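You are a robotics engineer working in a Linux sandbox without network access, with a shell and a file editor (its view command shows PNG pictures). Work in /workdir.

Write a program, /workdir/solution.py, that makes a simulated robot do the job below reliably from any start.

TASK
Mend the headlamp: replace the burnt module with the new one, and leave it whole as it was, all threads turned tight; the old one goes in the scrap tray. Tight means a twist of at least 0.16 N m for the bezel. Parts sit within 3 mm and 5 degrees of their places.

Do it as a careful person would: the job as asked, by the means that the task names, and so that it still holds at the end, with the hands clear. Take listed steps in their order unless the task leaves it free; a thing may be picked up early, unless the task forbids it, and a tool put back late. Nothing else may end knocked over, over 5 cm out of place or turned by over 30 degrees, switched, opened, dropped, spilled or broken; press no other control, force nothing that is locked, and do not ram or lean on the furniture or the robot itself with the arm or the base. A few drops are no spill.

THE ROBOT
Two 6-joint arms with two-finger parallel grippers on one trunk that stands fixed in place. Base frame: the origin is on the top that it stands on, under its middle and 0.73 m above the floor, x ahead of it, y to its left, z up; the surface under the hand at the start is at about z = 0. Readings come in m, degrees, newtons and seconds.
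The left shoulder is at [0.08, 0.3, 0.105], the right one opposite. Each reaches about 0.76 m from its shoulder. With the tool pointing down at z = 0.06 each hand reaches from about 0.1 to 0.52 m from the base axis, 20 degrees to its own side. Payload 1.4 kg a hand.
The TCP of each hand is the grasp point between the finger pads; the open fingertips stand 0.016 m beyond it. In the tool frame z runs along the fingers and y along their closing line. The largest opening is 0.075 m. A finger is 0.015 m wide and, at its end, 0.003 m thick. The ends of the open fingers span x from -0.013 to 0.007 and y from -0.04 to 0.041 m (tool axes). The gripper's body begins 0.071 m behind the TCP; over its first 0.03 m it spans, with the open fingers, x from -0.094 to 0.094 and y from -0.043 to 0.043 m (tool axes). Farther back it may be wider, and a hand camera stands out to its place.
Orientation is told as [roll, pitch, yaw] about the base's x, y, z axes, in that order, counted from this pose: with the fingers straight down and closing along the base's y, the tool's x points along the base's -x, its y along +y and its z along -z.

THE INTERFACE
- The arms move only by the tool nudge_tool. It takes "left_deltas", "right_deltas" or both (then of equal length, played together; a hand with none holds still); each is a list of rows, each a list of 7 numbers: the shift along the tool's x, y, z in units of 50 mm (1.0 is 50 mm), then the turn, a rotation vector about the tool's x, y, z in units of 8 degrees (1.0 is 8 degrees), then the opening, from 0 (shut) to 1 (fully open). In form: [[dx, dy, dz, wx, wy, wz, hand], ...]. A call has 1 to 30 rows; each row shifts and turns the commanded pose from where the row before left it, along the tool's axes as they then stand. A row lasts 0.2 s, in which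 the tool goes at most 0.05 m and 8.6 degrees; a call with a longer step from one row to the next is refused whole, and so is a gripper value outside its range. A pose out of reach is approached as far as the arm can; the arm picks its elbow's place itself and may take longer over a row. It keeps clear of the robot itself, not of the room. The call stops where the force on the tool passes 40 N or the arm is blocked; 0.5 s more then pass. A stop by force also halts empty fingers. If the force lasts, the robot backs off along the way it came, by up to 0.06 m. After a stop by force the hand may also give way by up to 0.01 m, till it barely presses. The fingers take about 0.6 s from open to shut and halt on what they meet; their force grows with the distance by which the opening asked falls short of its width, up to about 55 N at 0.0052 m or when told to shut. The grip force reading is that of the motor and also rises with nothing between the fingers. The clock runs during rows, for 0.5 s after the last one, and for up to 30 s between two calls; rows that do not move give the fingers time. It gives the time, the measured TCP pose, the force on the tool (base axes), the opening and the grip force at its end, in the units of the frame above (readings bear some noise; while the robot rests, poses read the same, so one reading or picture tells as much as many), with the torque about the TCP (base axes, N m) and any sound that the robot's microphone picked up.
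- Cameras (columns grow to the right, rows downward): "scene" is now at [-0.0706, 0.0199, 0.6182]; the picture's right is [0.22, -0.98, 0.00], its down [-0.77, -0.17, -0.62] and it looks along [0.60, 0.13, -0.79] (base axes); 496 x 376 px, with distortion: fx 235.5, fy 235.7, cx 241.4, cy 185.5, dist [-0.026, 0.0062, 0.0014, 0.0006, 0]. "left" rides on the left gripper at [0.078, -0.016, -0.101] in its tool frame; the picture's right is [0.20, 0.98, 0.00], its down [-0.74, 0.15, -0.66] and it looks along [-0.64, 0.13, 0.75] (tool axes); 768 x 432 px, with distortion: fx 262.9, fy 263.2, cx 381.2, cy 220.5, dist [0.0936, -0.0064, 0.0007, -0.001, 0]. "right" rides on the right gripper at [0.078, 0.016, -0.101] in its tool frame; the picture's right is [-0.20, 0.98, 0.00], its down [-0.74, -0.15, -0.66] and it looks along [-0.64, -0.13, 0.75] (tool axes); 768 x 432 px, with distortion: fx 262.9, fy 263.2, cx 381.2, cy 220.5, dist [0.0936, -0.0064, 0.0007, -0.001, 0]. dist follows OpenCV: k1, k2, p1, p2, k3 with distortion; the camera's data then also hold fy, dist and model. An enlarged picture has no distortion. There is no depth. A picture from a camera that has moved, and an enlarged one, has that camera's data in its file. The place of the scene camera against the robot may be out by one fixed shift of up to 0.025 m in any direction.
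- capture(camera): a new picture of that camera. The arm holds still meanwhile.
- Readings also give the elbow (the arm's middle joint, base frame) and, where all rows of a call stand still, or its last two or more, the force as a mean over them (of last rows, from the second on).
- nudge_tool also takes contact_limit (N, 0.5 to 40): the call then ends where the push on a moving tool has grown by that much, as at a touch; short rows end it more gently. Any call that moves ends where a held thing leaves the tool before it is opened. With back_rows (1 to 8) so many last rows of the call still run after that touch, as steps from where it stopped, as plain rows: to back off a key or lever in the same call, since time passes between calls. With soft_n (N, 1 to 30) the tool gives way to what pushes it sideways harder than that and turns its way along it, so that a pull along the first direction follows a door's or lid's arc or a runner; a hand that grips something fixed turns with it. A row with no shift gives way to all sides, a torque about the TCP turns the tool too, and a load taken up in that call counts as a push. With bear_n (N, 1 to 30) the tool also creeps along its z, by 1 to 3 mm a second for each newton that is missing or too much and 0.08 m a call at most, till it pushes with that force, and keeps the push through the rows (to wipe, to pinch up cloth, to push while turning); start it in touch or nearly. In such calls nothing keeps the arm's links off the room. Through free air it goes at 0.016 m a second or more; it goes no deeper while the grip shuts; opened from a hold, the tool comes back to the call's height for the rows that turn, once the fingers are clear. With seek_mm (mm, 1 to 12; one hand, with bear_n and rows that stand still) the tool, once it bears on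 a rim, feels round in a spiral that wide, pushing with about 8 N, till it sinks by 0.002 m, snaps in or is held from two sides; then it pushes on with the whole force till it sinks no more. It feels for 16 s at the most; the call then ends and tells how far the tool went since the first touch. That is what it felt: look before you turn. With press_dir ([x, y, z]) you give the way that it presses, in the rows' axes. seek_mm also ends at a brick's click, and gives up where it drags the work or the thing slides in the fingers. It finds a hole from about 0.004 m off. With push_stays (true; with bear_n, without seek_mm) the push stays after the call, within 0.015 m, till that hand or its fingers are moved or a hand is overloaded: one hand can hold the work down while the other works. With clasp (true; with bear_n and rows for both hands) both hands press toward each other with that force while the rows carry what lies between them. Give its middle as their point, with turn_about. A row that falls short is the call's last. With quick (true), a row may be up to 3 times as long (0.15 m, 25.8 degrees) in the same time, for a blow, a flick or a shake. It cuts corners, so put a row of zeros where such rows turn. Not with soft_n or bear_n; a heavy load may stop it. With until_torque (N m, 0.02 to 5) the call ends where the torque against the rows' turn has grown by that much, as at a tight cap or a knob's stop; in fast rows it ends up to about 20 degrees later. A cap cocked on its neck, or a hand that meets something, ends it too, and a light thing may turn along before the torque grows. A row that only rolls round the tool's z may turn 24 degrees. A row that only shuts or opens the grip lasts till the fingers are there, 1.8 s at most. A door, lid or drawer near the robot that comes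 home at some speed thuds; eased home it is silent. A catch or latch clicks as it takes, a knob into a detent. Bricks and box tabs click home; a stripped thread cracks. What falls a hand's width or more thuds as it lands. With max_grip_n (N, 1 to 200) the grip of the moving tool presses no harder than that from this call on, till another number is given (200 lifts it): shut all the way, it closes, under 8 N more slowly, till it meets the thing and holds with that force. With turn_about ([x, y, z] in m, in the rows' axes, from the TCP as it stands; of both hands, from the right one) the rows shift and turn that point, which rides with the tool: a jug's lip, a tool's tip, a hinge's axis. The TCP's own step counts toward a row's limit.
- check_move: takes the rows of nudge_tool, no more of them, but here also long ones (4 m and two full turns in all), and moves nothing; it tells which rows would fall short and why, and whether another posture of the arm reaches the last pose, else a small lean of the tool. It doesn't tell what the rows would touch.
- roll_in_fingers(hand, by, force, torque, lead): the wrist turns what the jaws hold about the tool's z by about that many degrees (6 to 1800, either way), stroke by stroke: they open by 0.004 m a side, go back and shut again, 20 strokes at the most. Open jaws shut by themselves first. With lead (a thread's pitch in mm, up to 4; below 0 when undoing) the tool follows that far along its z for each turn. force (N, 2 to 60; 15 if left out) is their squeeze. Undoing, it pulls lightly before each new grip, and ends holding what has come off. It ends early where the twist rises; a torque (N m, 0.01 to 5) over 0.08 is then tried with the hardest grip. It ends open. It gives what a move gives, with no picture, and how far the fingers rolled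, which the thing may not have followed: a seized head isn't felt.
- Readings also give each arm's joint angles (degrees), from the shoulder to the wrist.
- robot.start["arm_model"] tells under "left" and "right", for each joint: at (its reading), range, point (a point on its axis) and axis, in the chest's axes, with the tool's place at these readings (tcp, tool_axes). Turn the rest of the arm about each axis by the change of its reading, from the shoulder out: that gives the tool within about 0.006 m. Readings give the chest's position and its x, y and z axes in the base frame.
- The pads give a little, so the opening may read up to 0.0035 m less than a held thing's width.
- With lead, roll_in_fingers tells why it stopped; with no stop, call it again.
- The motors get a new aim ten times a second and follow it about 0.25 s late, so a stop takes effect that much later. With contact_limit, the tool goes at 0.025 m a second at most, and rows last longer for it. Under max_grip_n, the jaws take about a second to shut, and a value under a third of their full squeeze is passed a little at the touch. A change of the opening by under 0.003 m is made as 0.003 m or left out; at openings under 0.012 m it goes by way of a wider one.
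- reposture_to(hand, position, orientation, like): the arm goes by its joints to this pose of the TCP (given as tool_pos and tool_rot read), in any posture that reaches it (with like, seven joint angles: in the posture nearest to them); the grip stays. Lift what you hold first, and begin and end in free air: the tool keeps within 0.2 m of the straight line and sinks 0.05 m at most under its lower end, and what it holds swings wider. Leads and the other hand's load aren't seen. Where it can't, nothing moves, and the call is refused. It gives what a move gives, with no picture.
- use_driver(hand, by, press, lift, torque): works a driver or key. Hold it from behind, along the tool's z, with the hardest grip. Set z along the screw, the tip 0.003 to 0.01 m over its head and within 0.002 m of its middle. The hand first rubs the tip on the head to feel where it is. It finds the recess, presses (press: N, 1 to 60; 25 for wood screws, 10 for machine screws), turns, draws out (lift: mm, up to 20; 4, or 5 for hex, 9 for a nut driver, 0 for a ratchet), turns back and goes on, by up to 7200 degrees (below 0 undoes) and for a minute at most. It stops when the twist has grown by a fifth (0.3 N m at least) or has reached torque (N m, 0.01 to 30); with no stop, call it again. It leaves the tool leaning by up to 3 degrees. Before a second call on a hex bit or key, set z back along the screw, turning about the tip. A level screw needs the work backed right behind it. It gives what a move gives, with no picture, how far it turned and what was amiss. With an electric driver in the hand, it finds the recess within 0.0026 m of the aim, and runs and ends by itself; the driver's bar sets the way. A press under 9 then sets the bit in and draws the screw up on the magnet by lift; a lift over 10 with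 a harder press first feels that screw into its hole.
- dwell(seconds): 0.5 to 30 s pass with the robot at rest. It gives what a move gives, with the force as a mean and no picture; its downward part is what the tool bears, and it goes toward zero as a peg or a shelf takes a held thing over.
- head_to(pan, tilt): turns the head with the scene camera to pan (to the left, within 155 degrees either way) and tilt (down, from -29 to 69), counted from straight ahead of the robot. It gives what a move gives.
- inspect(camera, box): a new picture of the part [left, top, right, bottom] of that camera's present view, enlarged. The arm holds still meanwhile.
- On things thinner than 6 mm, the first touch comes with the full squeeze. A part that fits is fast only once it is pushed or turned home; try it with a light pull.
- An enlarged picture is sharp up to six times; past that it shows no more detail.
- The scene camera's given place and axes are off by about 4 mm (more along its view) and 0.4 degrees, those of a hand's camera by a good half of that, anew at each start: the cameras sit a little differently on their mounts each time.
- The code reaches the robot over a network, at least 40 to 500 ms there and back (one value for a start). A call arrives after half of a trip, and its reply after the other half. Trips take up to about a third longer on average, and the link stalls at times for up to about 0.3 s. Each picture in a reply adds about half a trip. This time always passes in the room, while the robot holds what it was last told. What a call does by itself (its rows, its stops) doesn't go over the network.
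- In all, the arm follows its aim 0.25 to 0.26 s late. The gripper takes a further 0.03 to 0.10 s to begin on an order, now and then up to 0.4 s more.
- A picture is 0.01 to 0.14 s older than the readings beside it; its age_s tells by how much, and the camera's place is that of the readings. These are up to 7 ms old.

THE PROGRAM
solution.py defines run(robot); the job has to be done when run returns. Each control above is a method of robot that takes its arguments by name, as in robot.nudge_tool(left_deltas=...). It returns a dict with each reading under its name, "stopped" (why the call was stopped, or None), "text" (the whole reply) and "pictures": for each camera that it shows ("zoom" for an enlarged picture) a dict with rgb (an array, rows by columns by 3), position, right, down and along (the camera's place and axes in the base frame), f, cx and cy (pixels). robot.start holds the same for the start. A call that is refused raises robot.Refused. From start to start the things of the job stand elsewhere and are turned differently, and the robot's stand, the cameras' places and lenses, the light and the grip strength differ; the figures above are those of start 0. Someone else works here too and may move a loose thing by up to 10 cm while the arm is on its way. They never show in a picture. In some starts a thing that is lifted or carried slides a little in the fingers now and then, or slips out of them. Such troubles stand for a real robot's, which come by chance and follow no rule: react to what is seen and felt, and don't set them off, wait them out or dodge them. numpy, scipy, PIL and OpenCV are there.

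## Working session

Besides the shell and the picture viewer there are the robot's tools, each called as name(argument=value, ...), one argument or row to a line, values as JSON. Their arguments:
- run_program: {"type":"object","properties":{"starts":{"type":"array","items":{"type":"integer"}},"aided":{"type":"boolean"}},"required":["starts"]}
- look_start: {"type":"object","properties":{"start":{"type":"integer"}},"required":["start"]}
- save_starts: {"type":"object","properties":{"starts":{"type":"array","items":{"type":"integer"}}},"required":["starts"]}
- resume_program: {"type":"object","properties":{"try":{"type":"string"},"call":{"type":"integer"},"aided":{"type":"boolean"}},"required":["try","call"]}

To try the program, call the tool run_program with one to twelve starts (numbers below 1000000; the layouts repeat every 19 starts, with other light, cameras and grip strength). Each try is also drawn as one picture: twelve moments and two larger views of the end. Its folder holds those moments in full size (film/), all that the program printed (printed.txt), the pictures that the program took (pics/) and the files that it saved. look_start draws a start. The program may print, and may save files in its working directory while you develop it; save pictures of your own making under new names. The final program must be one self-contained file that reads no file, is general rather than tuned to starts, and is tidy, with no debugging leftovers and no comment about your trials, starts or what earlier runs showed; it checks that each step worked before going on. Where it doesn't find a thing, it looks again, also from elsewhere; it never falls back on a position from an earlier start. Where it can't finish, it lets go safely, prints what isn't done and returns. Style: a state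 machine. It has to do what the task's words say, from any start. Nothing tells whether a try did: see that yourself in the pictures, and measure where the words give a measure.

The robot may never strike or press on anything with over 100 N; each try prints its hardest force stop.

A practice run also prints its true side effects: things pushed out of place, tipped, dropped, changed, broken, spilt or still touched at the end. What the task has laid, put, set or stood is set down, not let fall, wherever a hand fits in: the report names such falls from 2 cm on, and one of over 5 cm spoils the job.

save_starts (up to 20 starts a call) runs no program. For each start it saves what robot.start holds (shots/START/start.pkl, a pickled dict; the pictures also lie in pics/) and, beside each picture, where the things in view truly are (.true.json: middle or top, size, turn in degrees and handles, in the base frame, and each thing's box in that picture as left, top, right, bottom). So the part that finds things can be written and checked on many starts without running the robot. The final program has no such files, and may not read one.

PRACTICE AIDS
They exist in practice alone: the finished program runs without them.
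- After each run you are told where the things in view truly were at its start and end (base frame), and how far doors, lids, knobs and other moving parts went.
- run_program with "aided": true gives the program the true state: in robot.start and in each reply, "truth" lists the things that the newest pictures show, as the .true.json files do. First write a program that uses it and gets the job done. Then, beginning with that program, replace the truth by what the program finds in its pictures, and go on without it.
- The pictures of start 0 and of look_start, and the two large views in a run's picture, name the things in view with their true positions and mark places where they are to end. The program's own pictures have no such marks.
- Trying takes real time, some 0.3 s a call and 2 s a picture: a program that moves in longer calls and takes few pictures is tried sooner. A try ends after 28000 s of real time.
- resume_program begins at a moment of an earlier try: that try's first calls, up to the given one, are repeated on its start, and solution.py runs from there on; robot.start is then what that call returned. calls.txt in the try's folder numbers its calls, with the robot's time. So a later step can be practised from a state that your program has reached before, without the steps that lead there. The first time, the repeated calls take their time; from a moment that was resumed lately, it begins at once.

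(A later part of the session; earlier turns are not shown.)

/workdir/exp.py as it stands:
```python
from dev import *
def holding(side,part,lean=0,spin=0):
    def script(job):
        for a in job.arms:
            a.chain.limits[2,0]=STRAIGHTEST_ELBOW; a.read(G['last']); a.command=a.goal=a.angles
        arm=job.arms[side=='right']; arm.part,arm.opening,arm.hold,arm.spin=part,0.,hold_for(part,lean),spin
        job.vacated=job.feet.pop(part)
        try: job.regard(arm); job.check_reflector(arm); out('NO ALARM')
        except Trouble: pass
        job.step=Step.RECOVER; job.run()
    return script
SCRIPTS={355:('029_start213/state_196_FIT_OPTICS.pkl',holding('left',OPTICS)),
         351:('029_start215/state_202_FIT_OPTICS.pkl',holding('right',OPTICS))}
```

```bash
cd /workdir && cat src/40_parts.py src/50_arm.py
```

```text
# ---------------------------------------------------------------- the round parts

# How freely a thing may sit: its likely tilt and rise, and the lowest and highest it is sought at.
Play = namedtuple("Play", "tilt rise low high")
FLAT = Play(0.01, 0.001, 0, 0)
STANDING = Play(0.01, 0.002, -0.003, 0.003)
PERCHED = Play(0.08, 0.005, -0.003, 0.01)
HELD = Play(0.08, 0.005, -0.016, 0.006)


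class Shape:
    """A round part whose foot is its origin; sizes are given in millimetres.

    A ring is (radius, height, arc, outside): arc says which stretch of it shows, outside is as in View.edges.
    A wall is (radius, lower height, upper height, outside) and gives the two sides of the outline.
    """

    def __init__(self, name, radius, height, rings, walls=()):
        self.name, self.radius, self.height = name, radius / 1000, height / 1000
        self.rings, self.walls = rings, walls

    def outline(self, pose, eye, count):
        """Outline seen from the eye, in the part's axes: points, (tangent, outward) pairs and polarity.

        What is sunk in the lamp's neck is left out.
        """
        x, y, _ = (eye - pose[:3, 3]) @ pose[:3, :3]
        limb = np.arccos(min(0.95, self.radius / max(np.hypot(x, y), 1e-6)))
        arcs = {"near": (-limb, limb), "far": (limb, 2 * np.pi - limb), "all": (-np.pi, np.pi)}
        rows = []
        for radius, height, arc, outside in self.rings:
            low, high = arcs[arc]
            steps = int(count * (high - low) * np.sqrt(radius / 15))
            rows += [(radius, height, low + (high - low) * (i + 0.5) / steps, 0, *outside) for i in range(steps)]
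        for radius, low, high, outside in self.walls:
            steps = max(2, int(count * (high - low) / 20))
            rows += [(radius, height, angle, 1, *outside)
                     for height in np.linspace(low, high, steps) for angle in (-limb, limb)]
        if self.radius < NECK_BORE and pose[2, 3] > BODY_TOP - 0.008:
            rows = [row for row in rows if pose[2, 3] + row[1] / 1000 > NECK_TOP]
        radius, height, angle, upright, *outside = np.transpose(rows)
        angle += np.arctan2(y, x)
        outward = np.stack([np.cos(angle), np.sin(angle), 0 * angle], 1)
        tangent = np.where(upright[:, None], UP, np.cross(UP, outward))
        points = (radius[:, None] * outward + height[:, None] * UP) / 1000
        return points, np.stack([tangent, outward], 1), np.transpose(outside)

    def hull(self, pose):
        angles = np.linspace(0, 2 * np.pi, 24)
        return apply(pose, [(self.radius * np.cos(a), self.radius * np.sin(a), z)
                            for a in angles for z in (0, self.height)])

    def spot(self, view, pose, reach, play):
        """Tries the part all round the pose; returns up to three distinct poses with their support."""
        shifts = grid((reach, 0.001), (reach, 0.001), ((play.high - play.low) / 2, 0.001))
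        shifts[:, 2] += (play.high + play.low) / 2
        points, ways, outside = self.outline(pose, view.pose[:3, 3], 5)
        points = apply(pose, points)
        pixels = view.project(points + shifts[:, None])
        support = view.support(pixels, view.normals(points, ways @ pose[:3, :3].T)[1], outside)
        middles, floor, best = pixels.mean(1), max(0.4, 0.8 * support.max()), []
        while len(best) < 3 and support.max() > floor:
            best.append((frame(origin=shifts[support.argmax()]) @ pose, support.max()))
            support[np.linalg.norm(middles - middles[support.argmax()], axis=1) < 3] = 0
        return best

    def fit(self, view, pose, expected, play):
        """Draws the outline from the pose onto the edges; returns the new pose and the share that lies on them."""
        information = spread(play.tilt, play.tilt, 1e-3, 0.05, 0.05, play.rise)
        start = np.linalg.inv(expected) @ pose
        values = np.r_[turn_vector(start[:3, :3]), start[:3, 3]]
        for reach in np.maximum(2, view.pixels_per_metre(pose[:3, 3]) / 1000 * np.array([1.4, 1.1, 0.8, 0.5, 0.3])):
            pose = expected @ nudge_frame(values)
            points, ways, outside = self.outline(pose, view.pose[:3, 3], 14)
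            pixels, normals = view.normals(apply(pose, points), ways @ pose[:3, :3].T)
            found, clear = view.edges(pixels, normals, reach, outside)
            values, _, miss = robust_fit(
                lambda x: np.sum((view.project(apply(expected @ nudge_frame(x), points)) - found) * normals, 1)[clear],
                values, np.zeros(6), information, reach / 2.5)
        shown = max(view.shows(pixels).sum(), 0.3 * len(pixels))
        return expected @ nudge_frame(values), np.sum(np.abs(miss) < reach / 2) / shown

    def refine(self, wide, close, spots, expected, play):
        """The best fit in the close view, from spots in the wide one; of like fits, that nearest the expected."""
        def merit(fit):
            return fit[1] - 10 * np.linalg.norm(fit[0][:3, 3] - expected[:3, 3])

        best = max((self.fit(close, self.fit(wide, pose, expected, play)[0], expected, play) for pose, _ in spots),
                   key=merit, default=(None, 0))
        if spots and best[1] < 0.8:
            step = 0.0018 * unit(at_height(close.pose[:3, 3] - best[0][:3, 3], 0))
            best = max(best, *(self.fit(close, frame(origin=k * step) @ best[0], expected, play) for k in (-1, 1)),
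                       key=merit)
        return best


class Part(Shape):
    """A shape that gets handled.

    A face is (radius, height, tones against the board's). The pads take the part at the height pads
    above its foot with the force squeeze. In the whole lamp its foot is seat above that of its base.
    """

    def __init__(self, *sizes, faces, pads, squeeze, base, seat, **outline):
        super().__init__(*sizes, **outline)
        self.pads, self.squeeze, self.base, self.seat = pads / 1000, squeeze, base, seat / 1000
        angles = np.linspace(0, 2 * np.pi, 6, endpoint=False)
        self.face_points = np.array([(r * np.cos(a), r * np.sin(a), z) for r, z, _ in faces for a in angles]) / 1000
        self.face_tones = np.repeat([tones for _, _, tones in faces], len(angles), 0)

    def unlikeness(self, view, feet):
        """How far the colours are from those of the part standing at each foot, from 0 to 1."""
        pixels = view.project(feet[:, None] + self.face_points)
        miss = np.sum(((view.sample(view.tones, pixels) - view.board_tones - self.face_tones) / TONE_DOUBT) ** 2, -1)
        return np.where(view.shows(pixels), miss / (miss + 3), 1).mean(1)

    def likely_feet(self, view, feet):
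        """Those of the feet at which the colours best suit the part."""
        unlikeness, best = self.unlikeness(view, feet), []
        while len(best) < 4 and unlikeness.min() < 0.6:
            best.append(feet[unlikeness.argmin()])
            unlikeness[np.linalg.norm(feet - best[-1], axis=1) < self.radius] = 1
        return best


NECK = Shape("neck", 19, 7, [(19.0, 0, "near", REDDER), (17.7, 6.9, "near", ANY), (13.6, 6.95, "all", BRIGHTER)])
NECK_SIDE = Shape("neck's side", 19, 7, NECK.rings[:2])
REFLECTOR_FOOT = Shape("reflector's foot", 17.7, 23, [(17.65, 0, "near", ANY)])
OLD_MODULE = Part("burnt module", 12.2, 18,
                  rings=[(12.1, 16.35, "all", ANY), (9.65, 17.4, "all", ANY), (12.1, 0, "near", ANY)],
                  walls=[(12.1, 2, 15, ANY)],
                  faces=[(6, 17.4, (-0.85, 0.27, 0.05)), (11, 17, (-0.75, 0.17, -0.04))],
                  pads=14.5, squeeze=15, base=NECK, seat=0)
NEW_MODULE = Part("new module", 12.2, 18,
                  rings=[(12.1, 16.35, "all", ANY), (9.7, 17.4, "all", REDDER), (12.1, 0, "near", ANY)],
                  walls=[(12.15, 2, 15, ANY)],
                  faces=[(1, 19, (0.35, 0.19, 0.5)), (6.5, 17.4, (0.55, 0.11, -0.04))],
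                  pads=14.5, squeeze=15, base=NECK, seat=0)
OPTICS = Part("reflector and lens", 17.7, 32.3,
              rings=[(17.65, 32.3, "all", DARKER), (17.75, 23.4, "near", ANY), (17.65, 0, "near", ANY)],
              walls=[(17.7, 2, 22, ANY)],
              faces=[(5, 32, (0.35, 0.01, -0.09)), (14, 32, (0.3, 0.02, -0.09))],
              pads=11, squeeze=15, base=NECK, seat=12)
REFLECTOR = Part("reflector", 17.7, 23.2,
                 rings=[(17.7, 23.2, "all", ANY), (15.15, 23.2, "all", ANY)],
                 faces=[(16.5, 23.2, (-0.35, 0.13, -0.04)), (11, 23.2, (-0.45, 0.09, -0.09))],
                 pads=11, squeeze=15, base=NECK, seat=12)
LENS = Part("lens", 17.7, 15.6,
            rings=[(17.65, 15.6, "all", DARKER), (17.7, 6.6, "near", DARKER)],
            faces=[(5, 15.6, (0.35, 0.01, -0.09)), (14, 15.6, (0.3, 0.02, -0.09))],
            pads=12, squeeze=15, base=REFLECTOR, seat=17)
BEZEL = Part("bezel", 23.6, 48.8,
             rings=[(23.6, 0, "near", ANY), (14.65, 48.8, "all", ANY), (22.25, 48.6, "all", ANY)],
             walls=[(23.65, 3, 40, ANY)],
             faces=[(8, 48.8, (-1.5, 0.1, -0.04)), (18.5, 48.8, (-0.9, 0.08, -0.12))],
             pads=18, squeeze=22, base=NECK, seat=5)


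def find_patch(view, redness, yellowness, z):
    """Middle and sides of the largest patch on or near the board whose colour lies in the given ranges, or None."""
    _, red, yellow = np.moveaxis(view.tones - view.board_tones, -1, 0)
    mask = (redness[0] < red) & (red < redness[1]) & (yellowness[0] < yellow) & (yellow < yellowness[1])
    mask = cv2.morphologyEx(mask.astype(np.uint8), cv2.MORPH_OPEN, np.ones((3, 3)))
    if len(rows) < 40:
        return None
    points = view.on_plane(view.rays(np.c_[columns, rows].astype(float)), z)[:, :2]
    points = points[np.all(np.abs(points) < BOARD_HALF + [0.04, 0.12], 1)]
    if len(points) < 40:
        return None
    points = points[np.linalg.norm(points - np.median(points, 0), axis=1) < 0.08]
    if len(points) < 40:
        return None
    middle, sides, _ = cv2.minAreaRect(points.astype(np.float32))
    return np.array(middle), np.sort(sides)


def find_lamp(view):
    """Foot of the lamp's neck, roughly, or None."""
    patch = find_patch(view, (0.62, 1.1), (0.2, 1.0), BODY_TOP - 0.005)
    return at_height(patch[0], BODY_TOP) if patch and 0.03 < patch[1][0] and patch[1][1] < 0.1 else None


def find_tray(view):
    """Middle of the scrap tray's floor, or None unless all of it is seen."""
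    patch = find_patch(view, (0.9, 3.0), (-0.3, 0.2), TRAY_FLOOR + 0.007)
    return at_height(patch[0], TRAY_FLOOR) if patch and np.abs(patch[1] - TRAY_SIDES - 0.008).max() < 0.02 else None


def stays_behind(lamp, before, after):
    """Whether the lamp's orange body kept its place in the world, not in the picture, while the hand rose."""
    points = lamp + grid((0.04, 0.001), (0.04, 0.001), (0, 1)) - 0.003 * UP
    points = points[before.shows(before.project(points)) & after.shows(after.project(points))]

    def orange(view, projector):
        return np.clip(view.sample(view.tones, projector.project(points))[:, 1] - before.board_tones[1], 0.35, 0.6)

    first = orange(before, before)
    return np.abs(orange(after, after) - first).sum() < np.abs(orange(after, before) - first).sum()


# ---------------------------------------------------------------- the arms

class Trouble(Exception):
    """A step did not turn out as it should."""


def hold_for(part, lean):
    """Tool pose in the axes of an upright part that the pads take."""
    return frame(turn([0, -np.radians(lean), 0]) @ FINGERS_DOWN, part.pads * UP) @ frame(origin=-PADS)


class Arm:
    """One arm with its gripper and camera.

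    It is steered by the foot of an upright part that it holds or is about to take: hold is the tool's pose
    in that part's axes, and spin (degrees) turns the hand clockwise from the line out of the shoulder.
    """

    FRICTION = np.radians([0.2, 0.7, 0.55, 0.4, 0.25, 0.35])
    SHAKE = np.outer([2.2, -1.9, 1.6, -1.4, 1.25, -1.1, 1.0, -0.9, 0.8, -0.7, 0], FRICTION * [1, 1, -1, 1, 1, 1])

    def __init__(self, robot, side, base):
        self.robot, self.side = robot, side
        self.chain = Chain(robot.start, side)
        self.calibration = Calibration(self.chain, base)
        self.shoulder = apply(base, self.chain.points[0])
        self.outward = base[:3, 1] * (1 if side == "left" else -1)
        self.ahead = base[:3, 0]
        self.read(robot.start)
        self.command = self.goal = self.angles
        self.opening, self.part = 1.0, None
        self.hold, self.spin = frame(FINGERS_DOWN), 0
        view = View(robot.start["pictures"][side])
        self.told_mount = np.linalg.inv(self.chain.forward(self.angles)) @ view.told
        self.mount = find_mount(view, side, self.told_mount)

    def read(self, reply):
        reading = {key[len(self.side) + 1:]: value for key, value in reply.items() if key.startswith(self.side + "_")}
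        axes = Rotation.from_euler("xyz", reading["tool_rot"], degrees=True).as_matrix() @ FINGERS_DOWN
        rough = np.radians(reading["joint angles"])[self.chain.joints]
        self.angles = self.chain.inverse(frame(axes, reading["tool_pos"]), rough)
        self.width, self.twist = reading["gripper_width"], reading["ft_torque"][2]

    @property
    def tool(self):
        return self.calibration.tool(self.angles)

    @property
    def held(self):
        """Pose of the part that the hand holds or aims at."""
        return self.tool @ np.linalg.inv(self.hold)

    @property
    def tips(self):
        """Height of the fingertips over that part's foot."""
        return apply(self.hold, PADS + 0.004 * UP)[2]

    def bearing(self, point):
        return np.arctan2(point[1] - self.shoulder[1], point[0] - self.shoulder[0])

    def stand(self, point, spin):
        return frame(turn((self.bearing(point) - np.radians(spin)) * UP), point)

    def margin(self, point, spin, hold):
        """Degrees left to the nearest joint limit in that pose; below zero, by how much the tool must lean."""
        goal = self.stand(point, spin) @ hold
        seed = np.r_[self.bearing(point), self.chain.home[1:5], -np.radians(spin)]
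        seed[[0, 5]] *= self.chain.axes[[0, 5], 2]
        angles, (low, high) = self.calibration.angles(goal, seed), self.calibration.bounds()
        room = np.minimum(angles - low, high - angles) * [1, 1, 0.4, 1, 1, 1]
        lean = turn_vector(goal[:3, :3].T @ self.calibration.tool(angles)[:3, :3])
        return np.degrees(room.min() - np.linalg.norm(lean))

    def send(self, rows, **options):
        try:
            reply = self.robot.nudge_tool(**{self.side + "_deltas": rows}, **options)
        except self.robot.Refused as refusal:
            raise Trouble(f"a move was refused ({refusal})")
        self.read(reply)
        if reply["stopped"]:
            self.command = self.goal = self.angles
            raise Trouble(f"the {self.side} arm stopped ({reply['stopped']})")

    def play(self, commands):
        """Commands the joint angles one after the other, a row each."""
        low, high = self.calibration.bounds()
        rows, angles = [], self.command
        for target in np.clip(commands, low - 0.007, high + 0.007):
            whole = np.linalg.inv(self.chain.forward(angles)) @ self.chain.forward(target)
            pieces = 1 + int(max(np.linalg.norm(whole[:3, 3]) / 0.047,
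                                 np.degrees(np.linalg.norm(turn_vector(whole[:3, :3]))) / 8.3))
            poses = [self.chain.forward(between) for between in np.linspace(angles, target, pieces + 1)]
            for before, after in zip(poses, poses[1:]):
                step = np.linalg.inv(before) @ after
                rows.append(np.r_[step[:3, 3] / 0.05, np.degrees(turn_vector(step[:3, :3])) / 8, self.opening].tolist())
            angles = target
        for first in range(0, len(rows), 30):
            self.send(rows[first:first + 30])
        self.command = angles
        if self.part and not self.holds(self.part):
            raise Trouble(f"the {self.part.name} left the fingers")

    def follow(self, poses):
        """Moves the tool through the poses, leading each joint by its friction."""
        path = [self.goal]
        for pose in poses:
            path.append(self.calibration.angles(pose, path[-1]))
        self.play(path[1:] + self.FRICTION * np.clip(np.diff(path, axis=0) / np.radians(0.08), -1, 1))
        self.goal = path[-1]

    def move(self, point, spin=None, step=0.025, swing=6.5):
        """Takes the part's foot straight to the point, by at most step metres and swing degrees a row."""
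        self.spin = self.spin if spin is None else spin
        start = self.calibration.tool(self.goal) @ np.linalg.inv(self.hold)
        origin = start[:3, 3]
        first_spin = (np.degrees(self.bearing(origin) - np.arctan2(start[1, 0], start[0, 0])) + 180) % 360 - 180
        tilt = turn_vector(self.stand(origin, first_spin)[:3, :3].T @ start[:3, :3])
        rows = 1 + int(max(np.linalg.norm(point - origin) / step, abs(self.spin - first_spin) / swing,
                           np.degrees(np.linalg.norm(tilt)) / swing))
        self.follow([self.stand(origin + (point - origin) * t, first_spin + (self.spin - first_spin) * t)
                     @ frame(turn(tilt * (1 - t))) @ self.hold for t in np.arange(1, rows + 1) / rows])

    def shake(self, point):
        """Comes to rest on the point with a fading shake, which frees the joints from their friction."""
        goal = self.calibration.angles(self.stand(point, self.spin) @ self.hold, self.goal)
        self.play(goal + self.SHAKE)
        self.goal = goal

    def settle(self, point):
        """Comes to rest on a point in free air; what it misses by shows how far the command has crept."""
        self.shake(point)
        self.command = self.command + 0.4 * (self.angles - self.command)

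    def rise(self, z, step=0.012):
        if self.held[2, 3] < z - 0.002:
            self.move(at_height(self.held[:3, 3], z), step=step)

    def holds(self, part):
        return abs(self.width - 2 * part.radius + 0.0013) < 0.002

    def open(self, width=OPEN_WIDTH):
        self.opening, self.part = min(1.0, width / OPEN_WIDTH), None
        self.send([[0, 0, 0, 0, 0, 0, self.opening]])

    def close(self, part, squeeze=None):
        width, self.opening = self.width, 0.0
        self.send([[0, 0, 0, 0, 0, 0, 0.0]], max_grip_n=squeeze or part.squeeze)
        if not self.holds(part):
            self.open(width)
            raise Trouble(f"the fingers did not close on the {part.name}")
        self.part = part

    def placed(self, picture):
        """The view of a picture from this hand's camera, with the fingers marked."""
        view, tool = View(picture), self.tool
        view.pose = tool @ self.mount
        for corners in finger_corners(self.side, self.width):
            view.hide(apply(tool, [*corners[2:], [0.008, corners[2, 1], -0.05]]), 0.0005)
        return view

    def look(self):
        """A wide view, from which the arm also learns where it truly is."""
        picture = self.robot.capture(camera=self.side)["pictures"][self.side]
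        bare = View(picture)
        if self.mount is None:
            self.mount = find_mount(bare, self.side, self.told_mount)
            if self.mount is None:
                raise Trouble(f"the {self.side} fingers cannot be made out")
        self.sure = self.calibration.learn(bare, self.angles, self.mount)
        return self.placed(picture)

    def close_up(self, wide, points):
        box = wide.box_round(points)
        return self.placed(self.robot.inspect(camera=self.side, box=box)["pictures"]["zoom"])

    def measure(self, wide, *sought):
        """Poses of shapes, each given with its expected pose, how far aside it may be and its play; None if unseen.

        Earlier shapes may cover later ones. Those that stand at a known height refine the calibration.
        """
        tool, close, poses = self.tool, None, []
        for shape, expected, reach, play in sought:
            spots = shape.spot(wide, expected, reach, play)
            if spots and close is None:
                hulls = [other.hull(pose) for other, pose, *_ in sought[1:]]
                close = self.close_up(wide, np.vstack([shape.hull(spots[0][0]), *hulls]))
            pose, share = shape.refine(wide, close, spots, expected, play)
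            poses.append(np.linalg.inv(tool) @ pose if share > 0.58 else None)
            if share > 0.75 and play is STANDING and expected[2, 3] in (0, BOARD_TOP, BODY_TOP):
                doubt = 0.025 * np.sum(wide.local(pose[:3, 3]) ** 2)
                self.calibration.learn_height(self.angles, poses[-1][:3, 3], expected[2, 3], doubt)
            for view in filter(None, (wide, close)):
                view.hide(shape.hull(expected if poses[-1] is None else pose), 0.0005)
        return [None if pose is None else self.tool @ pose for pose in poses]
```

```bash
cd /workdir && sed -n 1,300p src/60_job.py
```

```text
# ---------------------------------------------------------------- the job

class Step(Enum):
    SURVEY = "find the things"
    UNSCREW = "unscrew the bezel"
    PARK_BEZEL = "take off the bezel"
    JOIN_OPTICS = "put the lens back on the reflector"
    PARK_OPTICS = "take off the reflector and lens"
    SCRAP_OLD = "put the burnt module in the scrap tray"
    FIT_NEW = "put in the new module"
    FIT_OPTICS = "put back the reflector and lens"
    FIT_BEZEL = "put back the bezel"
    TIGHTEN = "screw the bezel tight"
    WITHDRAW = "draw the hands clear"
    DONE = "finish"
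    RECOVER = "free the hands"


STROKE = 100
BACK_TURN = 30
THREAD = 1150
PITCH = 0.0015
BEZEL_HOME = 0.0433
LOOSE_GRIP = 5
TRIES = 4


def tilt_of(pose):
    return float(np.degrees(np.arccos(min(1.0, pose[2, 2]))))


class Job:
    """The state machine, with all that is known of the things.

    feet tells where the lamp's neck is and where each part stands that is not being carried, vacated where
    a part was last lifted from, and wound by how many degrees the bezel may still be screwed on.
    """

    def __init__(self, robot):
        self.robot = robot
        self.arms = []
        self.scene = self.tray = self.vacated = None
        self.feet, self.wound = {}, THREAD
        self.step, self.done = Step.SURVEY, set()
        self.setbacks, self.tried = Counter(), Counter()

    # -- what is where

    @property
    def lamp(self):
        return self.feet[NECK]

    def seat_of(self, part):
        return self.feet[part.base] + part.seat * UP

    def over_seat(self, part, point):
        return part.base in self.feet and distance(point, self.feet[part.base]) < 0.012

    def mounted(self, part):
        return part in self.feet and self.over_seat(part, self.feet[part])

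    def in_tray(self, points):
        return np.linalg.norm((points - self.tray)[..., :2], axis=-1) < TRAY_SIDES[0] / 2

    def ground(self, points):
        """The points moved down or up onto the board, the bench beside it or the tray's floor."""
        on_board = np.all(np.abs(points[..., :2]) < BOARD_HALF + 0.005, -1)
        heights = np.where(self.in_tray(points), TRAY_FLOOR, BOARD_TOP * on_board)
        return np.concatenate([points[..., :2], heights[..., None]], -1)

    def skyline(self):
        """Height at which things pass over all that stands on the board."""
        tops = [foot[2] + part.height for part, foot in self.feet.items()]
        return 0.008 + max(tops, default=BEZEL_HOME + BEZEL.height)

    def obstacles(self, part):
        """All things but the part, as circles in plan view: other parts, the tray, the cradle and the strap."""
        circles = [(foot, other.radius) for other, foot in self.feet.items() if other is not part]
        circles += [(self.tray, 0.057), (self.lamp, 0.05)]
        return circles + [(self.lamp + [0, y, 0], 0.02) for y in np.arange(-5, 6) * 0.03]

    # -- seeing

    def overview(self):
        """An enlarged view of the board from the scene camera."""
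        box = self.scene.box_round(grid(*[(half + 0.05, 2 * half + 0.1) for half in BOARD_HALF], (0, 1)))
        view = View(self.robot.inspect(camera="scene", box=box)["pictures"]["zoom"])
        view.pose = self.scene.pose
        return view

    def views(self):
        """Views of the board from above and then from nearby."""
        for arm in self.arms:
            self.rest(arm)
        yield self.overview()
        for arm in self.arms:
            for spin in (0, 60, -60):
                yield self.look_over_board(arm, spin)

    def find_standing(self, view, part):
        """Foot of the part if it stands free anywhere in the view, or None."""
        places = self.ground(grid((BOARD_HALF[0] + 0.1, 0.002), (BOARD_HALF[1] + 0.1, 0.002), (0, 1)))
        for other, foot in self.feet.items():
            if other is not part:
                taken = 0.04 if other is NECK else other.radius + part.radius / 2
                places = places[np.linalg.norm((places - foot)[:, :2], axis=1) > taken]
        best, merit = None, 0.55
        for foot in part.likely_feet(view, places):
            for pose, support in part.spot(view, frame(origin=foot), 0.005, FLAT):
                if support > merit and part.unlikeness(view, pose[None, :3, 3]) < 0.6:
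                    best, merit = self.ground(pose[:3, 3]), support
        return best

    def search(self, arm, part):
        """Finds a part that is not where it was, first from where the hand is."""
        if part is OPTICS:
            self.check_joined(arm)
        for view in itertools.chain([arm.look()], self.views()):
            foot = self.find_standing(view, part)
            if foot is not None:
                self.feet[part] = foot
                return
        raise Trouble(f"the {part.name} is nowhere to be seen")

    def sight(self, arm, part, reach):
        """Foot of a part that stands near where it was last seen, or None."""
        foot, mounted = self.feet[part], self.mounted(part)
        for play in (STANDING, PERCHED) if mounted else (STANDING,):
            pose, = arm.measure(arm.look(), (part, frame(origin=foot), reach, play))
            if pose is not None:
                self.feet[part] = pose[:3, 3] if mounted else at_height(pose[:3, 3], foot[2])
                return pose[:3, 3]
        return None

    def regard(self, arm, *more):
        """Notes how the part sits in the fingers, and measures more shapes in the same view."""
        pose, *poses = arm.measure(arm.look(), (arm.part, arm.held, 0.005, HELD), *more)
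        if pose is None:
            raise Trouble(f"the {arm.part.name} has shifted in the fingers")
        arm.hold = np.linalg.inv(pose) @ arm.tool
        return poses

    def check_reflector(self, arm):
        """The fingers close on the reflector and the lens alike, so they cannot feel the reflector's loss."""
        if arm.part is OPTICS and arm.measure(arm.look(), (REFLECTOR_FOOT, arm.held, 0.002, FLAT))[0] is None:
            raise Trouble("the reflector is not seen under the lens")

    def check_joined(self, arm):
        """Looks whether the reflector or the lens stands alone where the two were thought to be."""
        foot = self.feet[OPTICS]
        for half, other, guess in ((REFLECTOR, LENS, self.ground(foot)), (LENS, REFLECTOR, self.vacated)):
            pose, = arm.measure(arm.look(), (half, frame(origin=foot), 0.018, STANDING))
            if pose is not None:
                del self.feet[OPTICS]
                self.feet.update({half: at_height(pose[:3, 3], foot[2]), other: guess})
                raise Trouble("the lens has come off the reflector")

    def seek_tray(self, arm):
        """Looks for the tray from the hand, from the head and from farther back."""
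        def views():
            yield arm.look()
            yield self.overview()
            self.travel(arm, self.lamp + 0.1 * unit(at_height(arm.shoulder - self.lamp, 0)) + 0.08 * UP, 0)
            yield arm.look()
            yield self.overview()

        for tray in map(find_tray, views()):
            if tray is not None:
                return tray
        raise Trouble("the tray is not seen")

    # -- moving

    def clear_height(self, arm):
        """Height of the foot at which the fingertips, and a part between them, pass over everything."""
        lowest = min(0, arm.tips) if arm.part else arm.tips
        return self.skyline() + 0.005 - lowest

    def travel(self, arm, point, spin, hold=None):
        arm.rise(self.clear_height(arm))
        if hold is not None:
            arm.hold = hold
        arm.move(at_height(point, max(point[2], self.clear_height(arm))), spin)

    def rest(self, arm):
        point = at_height(arm.shoulder + 0.24 * arm.ahead + 0.09 * arm.outward, 0.15)
        if distance(arm.tool[:3, 3], point) > 0.03:
            self.travel(arm, point, 0, frame(FINGERS_DOWN))

    def use(self, arm):
        for other in self.arms:
            if other is not arm:
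                self.rest(other)
        return arm

    def look_over_board(self, arm, spin):
        way = unit(at_height(-arm.shoulder, 0))
        self.travel(self.use(arm), at_height(arm.shoulder + 0.26 * way, 0.17), spin, frame(FINGERS_DOWN))
        return arm.look()

    # -- planning

    def crowding(self, arm, part, foot, spin):
        """How far the open fingers would stand into other things."""
        fingers = apply(arm.stand(foot, spin), [[0, y * (part.radius + 0.022), 0] for y in (-1, 1)])
        return sum(max(0, radius - distance(finger, place)) for place, radius in self.obstacles(part)
                   for finger in fingers if distance(place, foot) > radius)

    def best_spin(self, arm, part, foot, hold):
        """Merit and spin for handling the part at that place; a spin that has failed counts less."""
        on_lamp = distance(foot, self.lamp) < 0.012
        high = at_height(foot, max(self.skyline(), foot[2] + part.height + 0.008))
        back = BACK_TURN if on_lamp and part is BEZEL else 0

        def merit(spin):
            reach = min(6, arm.margin(foot, spin, hold), arm.margin(high, spin - back, hold))
            crowding = 0 if on_lamp else self.crowding(arm, part, foot, spin)
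            return reach - abs(spin) / 100 - 200 * crowding - self.tried[arm, spin]

        return max((merit(spin), spin) for spin in (0, -30, 30, -60, 60, -90, 90, -STROKE, STROKE))

    def plan(self, part, goal):
        """The arm, its hold and its spin that best bring the part to the goal."""
        options = []
        for arm in self.arms:
            for lean in (0, 10, 18, 25):
                hold = hold_for(part, lean)
                (here, spin), (there, _) = (self.best_spin(arm, part, foot, hold) for foot in (self.feet[part], goal))
                way = 3 * distance(arm.shoulder, goal) + distance(arm.tool[:3, 3], self.lamp)
                options.append((min(here, there) + 0.2 * max(here, there) - lean / 15 - way, arm, hold, spin))
        merit, *choice = max(options, key=lambda option: option[0])
        if merit < -8:
            raise Trouble(f"the {part.name} is out of reach")
        return choice

    def free_spot(self, part, arm, *shunned):
        """A roomy place on the board between the lamp and the arm's shoulder."""
        circles = self.obstacles(part) + [(place, 0.025) for place in shunned]

        def merit(spot):
            room = min(distance(spot, place) - radius for place, radius in circles) - part.radius
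            return 10 * min(room, 0.035) - abs(distance(spot, arm.shoulder) - 0.27) - distance(spot, self.lamp)

        spots = grid((BOARD_HALF[0] - 0.0365, 0.0155), (BOARD_HALF[1] - 0.0405, 0.02), (0, 1))
        return max(self.ground(spots), key=merit)

    # -- taking

    def hover(self, arm, part, hold, spin):
        """Brings the open fingers over the part; False if it has turned up elsewhere."""
        self.travel(self.use(arm), self.feet[part], spin, hold)
        arm.open(2 * part.radius + 0.028)
        if self.sight(arm, part, 0.018) is not None:
            return True
        self.tried[arm, spin] += 1
        self.search(arm, part)
        return False

    def approach(self, part, goal):
        """Returns the arm that can bring the part to the goal, with its open fingers over the part."""
        for _ in range(TRIES):
            arm, hold, spin = self.plan(part, goal)
            if self.hover(arm, part, hold, spin):
                return arm
        raise Trouble(f"the {part.name} is not where it was seen")

    def reach_round(self, arm, part):
        arm.move(at_height(self.feet[part], arm.held[2, 3]))
        arm.move(self.feet[part], step=0.008)

    def close_on(self, arm, part, squeeze=None):
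        """Centres the open fingers on the part, which is nearly between them, and shuts them."""
        for _ in range(3):
            arm.settle(self.feet[part])
            foot = self.sight(arm, part, 0.004)
            if foot is None:
                self.tried[arm, arm.spin] += 1
                raise Trouble(f"the {part.name} is not between the fingers")
            if np.linalg.norm(arm.held[:3, 3] - foot) < 0.0018:
                break
        arm.close(part, squeeze)

    def twist_off(self, arm):
        """Draws the bezel out of the thread's start with a short turn back, and sees that the lamp stays behind."""
        foot, spin, views = arm.held[:3, 3], arm.spin - BACK_TURN, []
        for rise in (0.004, 0.01):
            arm.move(foot + rise * UP, spin, step=0.002, swing=4)
            views.append(arm.look())
            views[-1].hide(BEZEL.hull(arm.held), 0.002)
        if not stays_behind(self.lamp, *views):
            arm.move(foot, step=0.002)
            self.feet[BEZEL], self.wound = foot, 4 * STROKE
            raise Trouble("the lamp comes up with the bezel")

    def lift(self, arm):
        foot = arm.held[:3, 3]
        if arm.part is BEZEL and self.over_seat(BEZEL, foot) and foot[2] < NECK_TOP + 0.003:
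            self.twist_off(arm)
        arm.rise(self.clear_height(arm), step=0.008)
```

```bash
cd /workdir && sed -n 300,600p src/60_job.py; cat dev.py stub.py sh.sh
```

```text
    def pick_up(self, part, goal):
        """Lifts the part clear with the arm that can bring it to the goal, and returns that arm."""
        arm = self.approach(part, goal)
        self.reach_round(arm, part)
        self.close_on(arm, part)
        self.vacated = self.feet.pop(part)
        for _ in range(TRIES):
            self.lift(arm)
            self.regard(arm)
            self.check_reflector(arm)
            if arm.held[2, 3] > self.skyline():
                return arm
        raise Trouble(f"the {part.name} does not come up")

    # -- putting

    def carry(self, arm, foot):
        self.travel(arm, foot, self.best_spin(arm, arm.part, foot, arm.hold)[1])

    def let_go(self, arm, foot):
        """Opens the fingers and draws back; returns where the part is then seen to stand, or None."""
        part = arm.part
        self.feet[part] = foot
        arm.open(2 * part.radius + 0.016)
        arm.rise(self.clear_height(arm))
        return self.sight(arm, part, 0.008)

    def set_down(self, arm, foot):
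        part = arm.part
        arm.move(foot + 0.014 * UP, step=0.012)
        self.regard(arm)
        arm.move(foot + 0.006 * UP)
        arm.move(foot - 0.0015 * UP, step=0.002)
        if self.let_go(arm, foot) is None:
            self.search(arm, part)

    def stand_aside(self, arm):
        """Stands the part on the board however low it hangs: on landing it slides up in a loosened grip."""
        part, hold = arm.part, arm.hold
        foot = self.free_spot(part, arm, self.vacated)
        self.lift(arm)
        arm.hold = frame(origin=(part.height - arm.tips) * UP) @ hold
        self.carry(arm, foot)
        arm.move(foot + 0.005 * UP, step=0.012)
        arm.hold = hold
        arm.close(part, LOOSE_GRIP)
        arm.move(foot + (0.003 - arm.tips) * UP, step=0.003)
        if self.let_go(arm, foot) is None:
            self.search(arm, part)

    def park(self, part):
        nearer = min(self.arms, key=lambda arm: distance(arm.shoulder, self.lamp))
        arm = self.pick_up(part, self.free_spot(part, nearer))
        foot = self.free_spot(part, arm)
        self.carry(arm, foot)
        self.set_down(arm, foot)

    def line_up(self, arm, hover, slack):
        """Holds the part so high right over its seat."""
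        part = arm.part
        for _ in range(5):
            arm.settle(self.seat_of(part) + hover * UP)
            foot = self.feet[part.base]
            pose, = self.regard(arm, (NECK_SIDE if part is BEZEL else part.base, frame(origin=foot), 0.005, STANDING))
            if pose is not None:
                self.feet[part.base] = at_height(pose[:3, 3], foot[2])
            if distance(arm.held[:3, 3], self.seat_of(part)) < slack and tilt_of(arm.held) < 1.2:
                return

    def seated(self, arm, proud):
        self.regard(arm)
        return arm.held[2, 3] < self.seat_of(arm.part)[2] + proud

    def fit(self, part, hover, slack, proud):
        """Brings the part over its seat and lowers it from the hover height.

        It may be off the middle by slack beforehand, and over its seat by proud afterwards.
        """
        arm = self.pick_up(part, self.seat_of(part))
        for _ in range(TRIES):
            self.carry(arm, self.seat_of(part))
            arm.move(self.seat_of(part) + hover * UP, step=0.005)
            self.line_up(arm, hover, slack)
            self.check_reflector(arm)
            pressed = self.seat_of(part) - 0.002 * UP
            arm.move(pressed, step=0.003)
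            if self.seated(arm, proud):
                break
            arm.shake(pressed)
            if self.seated(arm, proud):
                break
            self.tried[arm, arm.spin] += 1
            self.lift(arm)
        else:
            raise Trouble(f"the {part.name} does not go onto its seat")
        foot = self.let_go(arm, self.seat_of(part))
        if foot is None or foot[2] > self.seat_of(part)[2] + proud + 0.0003:
            raise Trouble(f"the {part.name} does not sit right")

    # -- screwing

    def begin_strokes(self, spin):
        """Puts the open fingers of the better placed arm round the bezel on the lamp."""
        arm = min(self.arms, key=lambda arm: distance(arm.shoulder, self.lamp)
                  + 0.02 * distance(arm.tool[:3, 3], self.lamp))
        if not self.hover(arm, BEZEL, hold_for(BEZEL, 0), spin):
            self.done.discard(Step.FIT_BEZEL)
            raise Trouble("the bezel is not on the lamp")
        self.reach_round(arm, BEZEL)
        return arm

    def wind_on(self, arm, twists):
        """One stroke of screwing, in ever finer steps as the twist grows; True if it ends on the bezel's stop."""
        foot, load, loaded = self.feet[BEZEL], 0, 0
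        while arm.spin < STROKE:
            angle = 2 if load > 0.15 else 6 if load > 0.07 else 20
            arm.move(foot - PITCH * (arm.spin + angle + STROKE) / 360 * UP, min(STROKE, arm.spin + angle))
            twists.append(arm.twist)
            load = arm.twist - np.median(twists[:20])
            loaded += angle * (load > 0.15)
            if load > 0.28 or loaded > 36:
                return True
        return False

    # -- the steps

    def survey(self):
        if not self.arms:
            self.scene = View(self.robot.start["pictures"]["scene"])
            base = find_board(self.scene)
            for pan in (0, 20, -20):
                if base is None:
                    self.robot.head_to(pan=pan, tilt=50)
                    self.scene = View(self.robot.capture(camera="scene")["pictures"]["scene"])
                    base = find_board(self.scene)
            if base is None:
                raise Trouble("the board is not seen")
            self.arms = [Arm(self.robot, side, base) for side in ("left", "right")]
        for view in itertools.chain([self.scene], self.views()):
            lamp, self.tray = find_lamp(view), find_tray(view)
            if lamp is not None and self.tray is not None:
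                break
        else:
            raise Trouble("the lamp or the tray is not seen")
        self.feet = {NECK: lamp, BEZEL: at_height(lamp, BEZEL_HOME)}
        for arm in sorted(self.arms, key=lambda arm: -distance(arm.shoulder, lamp)):
            for spin in (-50, 50, 0):
                self.look_over_board(arm, spin)
            if not arm.sure:
                raise Trouble(f"the {arm.side} hand does not see the board")
            if self.sight(arm, BEZEL, 0.02) is None:
                raise Trouble("the bezel is not seen")
        self.feet[NECK] = at_height(self.feet[BEZEL], BODY_TOP)
        self.feet.update({part: self.seat_of(part) for part in (OLD_MODULE, OPTICS)})
        self.search(arm, NEW_MODULE)

    def unscrew(self):
        arm = self.begin_strokes(STROKE)
        while self.wound > 0:
            arm.move(self.feet[BEZEL], STROKE)
            self.close_on(arm, BEZEL, 30)
            arm.move(self.feet[BEZEL], -STROKE)
            self.wound -= 2 * STROKE
            arm.open()

    def park_bezel(self):
        self.park(BEZEL)

    def join_optics(self):
        self.approach(REFLECTOR, self.feet[REFLECTOR])
        self.fit(LENS, hover=0.014, slack=0.0012, proud=0.002)
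        del self.feet[LENS]
        self.feet[OPTICS] = self.feet.pop(REFLECTOR)

    def park_optics(self):
        self.park(OPTICS)

    def scrap_old(self):
        arm = self.pick_up(OLD_MODULE, self.tray)
        for _ in range(TRIES):
            self.carry(arm, self.tray)
            self.tray = self.seek_tray(arm)
            if distance(arm.held[:3, 3], self.tray) < 0.008:
                return self.set_down(arm, self.tray)
        raise Trouble("the hand does not get over the tray")

    def fit_new(self):
        self.fit(NEW_MODULE, hover=0.015, slack=0.0015, proud=0.0025)

    def fit_optics(self):
        self.fit(OPTICS, hover=0.015, slack=0.0012, proud=0.0025)

    def fit_bezel(self):
        self.fit(BEZEL, hover=0.045, slack=0.001, proud=0.0012)

    def tighten(self):
        arm, twists = self.begin_strokes(-STROKE), []
        self.wound = THREAD
        for _ in range(9):
            arm.move(self.feet[BEZEL], -STROKE)
            self.close_on(arm, BEZEL)
            stiff = self.wind_on(arm, twists)
            arm.open()
            if stiff:
                foot = self.sight(arm, BEZEL, 0.004)
                if foot is not None and foot[2] < BEZEL_HOME + 0.0015:
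                    return
                break
        self.done.discard(Step.FIT_BEZEL)
        raise Trouble("the bezel does not screw home")

    def withdraw(self):
        for arm in self.arms:
            self.rest(arm)

    def recover(self):
        """Stands aside what a hand still carries; what has slipped out is first sought under the hand."""
        for arm in self.arms:
            part, below = arm.part, arm.held[:3, 3]
            if part and part not in self.feet and arm.holds(part):
                self.stand_aside(arm)
                continue
            if part and part not in self.feet:
                self.feet[part] = self.seat_of(part) if self.over_seat(part, below) else self.ground(below)
            if part:
                arm.open(2 * part.radius + 0.016)
            arm.rise(self.clear_height(arm))

    # -- the order of the steps

    def steps_left(self):
        """Taking apart is due while the parts are in the way; the other steps until they are done."""
        due = {Step.UNSCREW: self.mounted(BEZEL) and self.wound > 0 and Step.FIT_BEZEL not in self.done,
               Step.PARK_BEZEL: self.mounted(BEZEL) and self.mounted(OLD_MODULE),
               Step.JOIN_OPTICS: REFLECTOR in self.feet,
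               Step.PARK_OPTICS: self.mounted(OPTICS) and self.mounted(OLD_MODULE),
               Step.SCRAP_OLD: OLD_MODULE not in self.feet or not self.in_tray(self.feet[OLD_MODULE]),
               Step.RECOVER: False}
        return [step for step in Step if due.get(step, step not in self.done)]

    def run(self):
        while self.step is not Step.DONE:
            try:
                getattr(self, self.step.name.lower())()
                self.done.add(self.step)
                if self.step is not Step.RECOVER:
                    self.tried.clear()
                if self.step is self.steps_left()[0]:
                    raise Trouble("it has not come about")
                self.step = self.steps_left()[0]
            except Trouble as trouble:
                print(f"Trying to {self.step.value}: {trouble}.")
                self.setbacks[self.step] += 1
                if self.setbacks[self.step] > TRIES:
                    return self.give_up()
                self.step = Step.RECOVER
        print("The headlamp is mended and the burnt module is in the scrap tray.")

    def give_up(self):
        with suppress(Trouble):
            self.recover()
        for arm in self.arms:
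            with suppress(Trouble):
                arm.open()
                self.rest(arm)
        print("Not done: " + "; ".join(step.value for step in self.steps_left()[:-1]) + ".")


def run(robot):
    Job(robot).run()
"""Development wrapper: logs calls, fits and the truth."""
import sys,pickle,time,traceback,importlib,numpy as np,cv2
sys.path.insert(0,'/workdir')
import lamp
from lamp import *
np.set_printoptions(suppress=True,linewidth=220,precision=1,floatmode='fixed')
G=dict(clock=0,n=0,truth={},pic=0,Bc=None); FITS=[]; SH=[]
def out(*a):
    with open('dbg.txt','a') as f: print(f"[{G['n']} {G['clock']:.0f}s]",*a,file=f)
def W(p): return (np.asarray(p)+(G['Bc'] if G['Bc'] is not None else 0))*1000
class Rec:
    def __init__(s,r): s.r=r; s.start=r.start; s.Refused=r.Refused; s.see(r.start)
    def see(s,r):
        G['clock']=r.get('clock',G['clock'])
        for t in r.get('truth') or []:
            if 'centre' in t:
                if t['name']=='headlamp board': G['Bc']=np.array([*t['centre'][:2],0])
                if any(k in t['name'] for k in ('switch','board','leaflet')) or 'foot_top_z' not in t: continue
                v=(*t['centre'][:2],t['foot_top_z'][0],t['tilt'])
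                if G['truth'].get(t['name'])!=v: out('      TRUTH',t['name'],np.array(v[:3])*1000,'tilt',t['tilt'],'yaw',t['yaw'])
                G['truth'][t['name']]=v
    def __getattr__(s,name):
        def call(**kw):
            G['n']+=1; r=getattr(s.r,name)(**kw); s.see(r); G['last']=r
            for p in r.get('pictures',{}).values(): p['n']=G['n']
            extra=[l for l in r['text'].split('\n') if any(k in l for k in ('sound','hear','reach','stopp','Stop','click','thud','crack'))]
            if r['stopped'] or extra: out('   NOTE',r['stopped'],extra)
            return r
        return call
def wrap(cls,name,fn,before=None):
    if not hasattr(cls,name): return
    f=getattr(cls,name)
    def g(s,*a,**k):
        pre=before(s,*a,**k) if before else None
        r=f(s,*a,**k); fn(s,r,pre,*a,**k); return r
    setattr(cls,name,g)
def st(a):
    r=G['last']; h=a.held; e=(a.tool[:3,3]-a.calibration.tool(a.goal)[:3,3])*1000
    return f"{a.side[0]} foot {W(h[:3,3])} tilt {lamp.tilt_of(h):.1f} spin {a.spin:.0f} err {e} F {r.get(a.side+'_wrist_force')} tw {a.twist} w {a.width}"
for m in ('move','shake'): wrap(Arm,m,lambda s,r,pre,*a,m=m,**k:out(m,st(s)))
for m in ('open','close'): wrap(Arm,m,lambda s,r,pre,*a,m=m,**k:out(m,st(s),G['last'].get(s.side+'_gripper_force')))
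wrap(Arm,'look',lambda s,r,pre:out('  look',s.sure,'jump',(s.tool[:3,3]-pre)*1000,'dq',np.degrees(s.calibration.values[:6])),lambda s:s.tool[:3,3])
wrap(Arm,'shake',lambda s,r,pre,*a:SH.append((G['n'],s.side,s.part is not None,s.goal,s.angles,s.command)))
wrap(View,'__init__',lambda s,r,pre,p:setattr(s,'n',p.get('n',0)))
def spot(s,r,pre,v,*a,**k): G['sup']=[round(float(x[1]),2) for x in r]; r or out('    nospot',s.name)
wrap(Shape,'spot',spot)
def fit(s,r,pre,v,p,ex,play):
    tilt,rise=play.tilt,play.rise
    FITS.append(dict(n=v.n,name=s.name,cam=v.pose,pose=r[0],start=p,expected=ex,rise=rise,share=r[1],tilt=tilt,hidden=np.packbits(v.hidden),zoom=not v.lens.any(),truth=dict(G['truth']),Bc=G['Bc']))
    if not v.lens.any(): out('    fit',s.name,W(r[0][:3,3]),'tilt',np.degrees(r[0][:2,2]),f"sup {G['sup']} share {r[1]:.2f}")
wrap(Shape,'fit',fit)
wrap(Job,'plan',lambda s,r,pre,part,*a:out('PLAN',part.name,r[0].side,'lean',round(float(np.degrees(np.arcsin(r[1][0,2])))),r[2]))
wrap(Job,'find_standing',lambda s,r,pre,v,part:out('  find',part.name,v.n,None if r is None else W(r)))
SHAPES={s.name:s for s in vars(lamp).values() if isinstance(s,Shape)}
class Pk(pickle.Pickler):
    def persistent_id(s,o): return o.name if isinstance(o,Shape) else 'robot' if isinstance(o,Rec) else None
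def snap(job,step):
    out('=====',step.name)
    if job.scene is not None:
        for k in ('tones','slopes','board','rim','board_tones'): job.scene.__dict__.pop(k,None)
    Pk(open(f"state_{G['n']}_{step.name}.pkl",'wb')).dump((job,{k:G[k] for k in ('n','truth','Bc','clock')}))
def load_state(robot,path):
    rec=Rec(robot)
    class Up(pickle.Unpickler):
        def persistent_load(s,p): return rec if p=='robot' else SHAPES[p]
    job,g=Up(open('/workdir/runs/'+path,'rb')).load(); G.update(g); G['last']=robot.start
    return job
for step in Step: wrap(Job,step.name.lower(),lambda *a,**k:None,lambda s,step=step:snap(s,step))
for name in ('find_tray','find_lamp'):
    def g(v,f=getattr(lamp,name),name=name):
        r=f(v); out('  '+name,v.n,None if r is None else W(r)); return r
    setattr(lamp,name,g)
def sb(l,a,b,f=lamp.stays_behind):
    r=f(l,a,b); out('  stays_behind',r); FITS.append(dict(name='stays',lamp=l,n=[a.n,b.n],cams=[a.pose,b.pose],hidden=[np.packbits(v.hidden) for v in (a,b)],r=r)); return r
lamp.stays_behind=sb
_t=Trouble.__init__
def ti(s,*a): _t(s,*a); out('!!!! TROUBLE',*a)
Trouble.__init__=ti
def run(robot,state=None,script=None):
    t=time.time()
    try:
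        if state is None: lamp.run(Rec(robot))
        elif script is None: load_state(robot,state).run()
        else: script(load_state(robot,state))
    except Exception: out(traceback.format_exc()); print(traceback.format_exc()[-600:])
    finally: out('END real',round(time.time()-t)); pickle.dump(FITS,open('fits.pkl','wb')); pickle.dump(SH,open('shakes.pkl','wb'))
import sys
sys.path.insert(0,'/workdir')
import dev
from exp import SCRIPTS
def run(robot):
    t=robot.start['clock']
    dev.run(robot,*(SCRIPTS[min(SCRIPTS,key=lambda k:abs(k-t))] if t>1 else ()))
#!/bin/bash
# sh.sh RUN FROM_STEP [TO_STEP]: compact log, best fit only
python3 - "$@" <<'P'
import sys,re
run,a=sys.argv[1:3]; b=sys.argv[3] if len(sys.argv)>3 else '@@@'
L=open(f'/workdir/runs/{run}/dbg.txt').read().split('\n'); on=False; out=[]
for l in L:
    n=int(l[1:].split()[0]) if l.startswith('[') else -1
    if (a.isdigit() and n>=int(a)) or '===== '+a in l: on=True
    if on and ((b.isdigit() and n>int(b)) or '===== '+b in l): break
    if not on: continue
    l=re.sub(r' dq \[.*','',l); l=re.sub(r' sup \[.*?\]','',l); l=re.sub(r' +',' ',l)
    if 'look True' in l: continue
    if ' fit ' in l and out and out[-1].split('[')[1]==l.split('[')[1]:
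        if float(l.split()[-1])>float(out[-1].split()[-1]): out[-1]=l
        continue
    out.append(l)
print('\n'.join(out))
P
```

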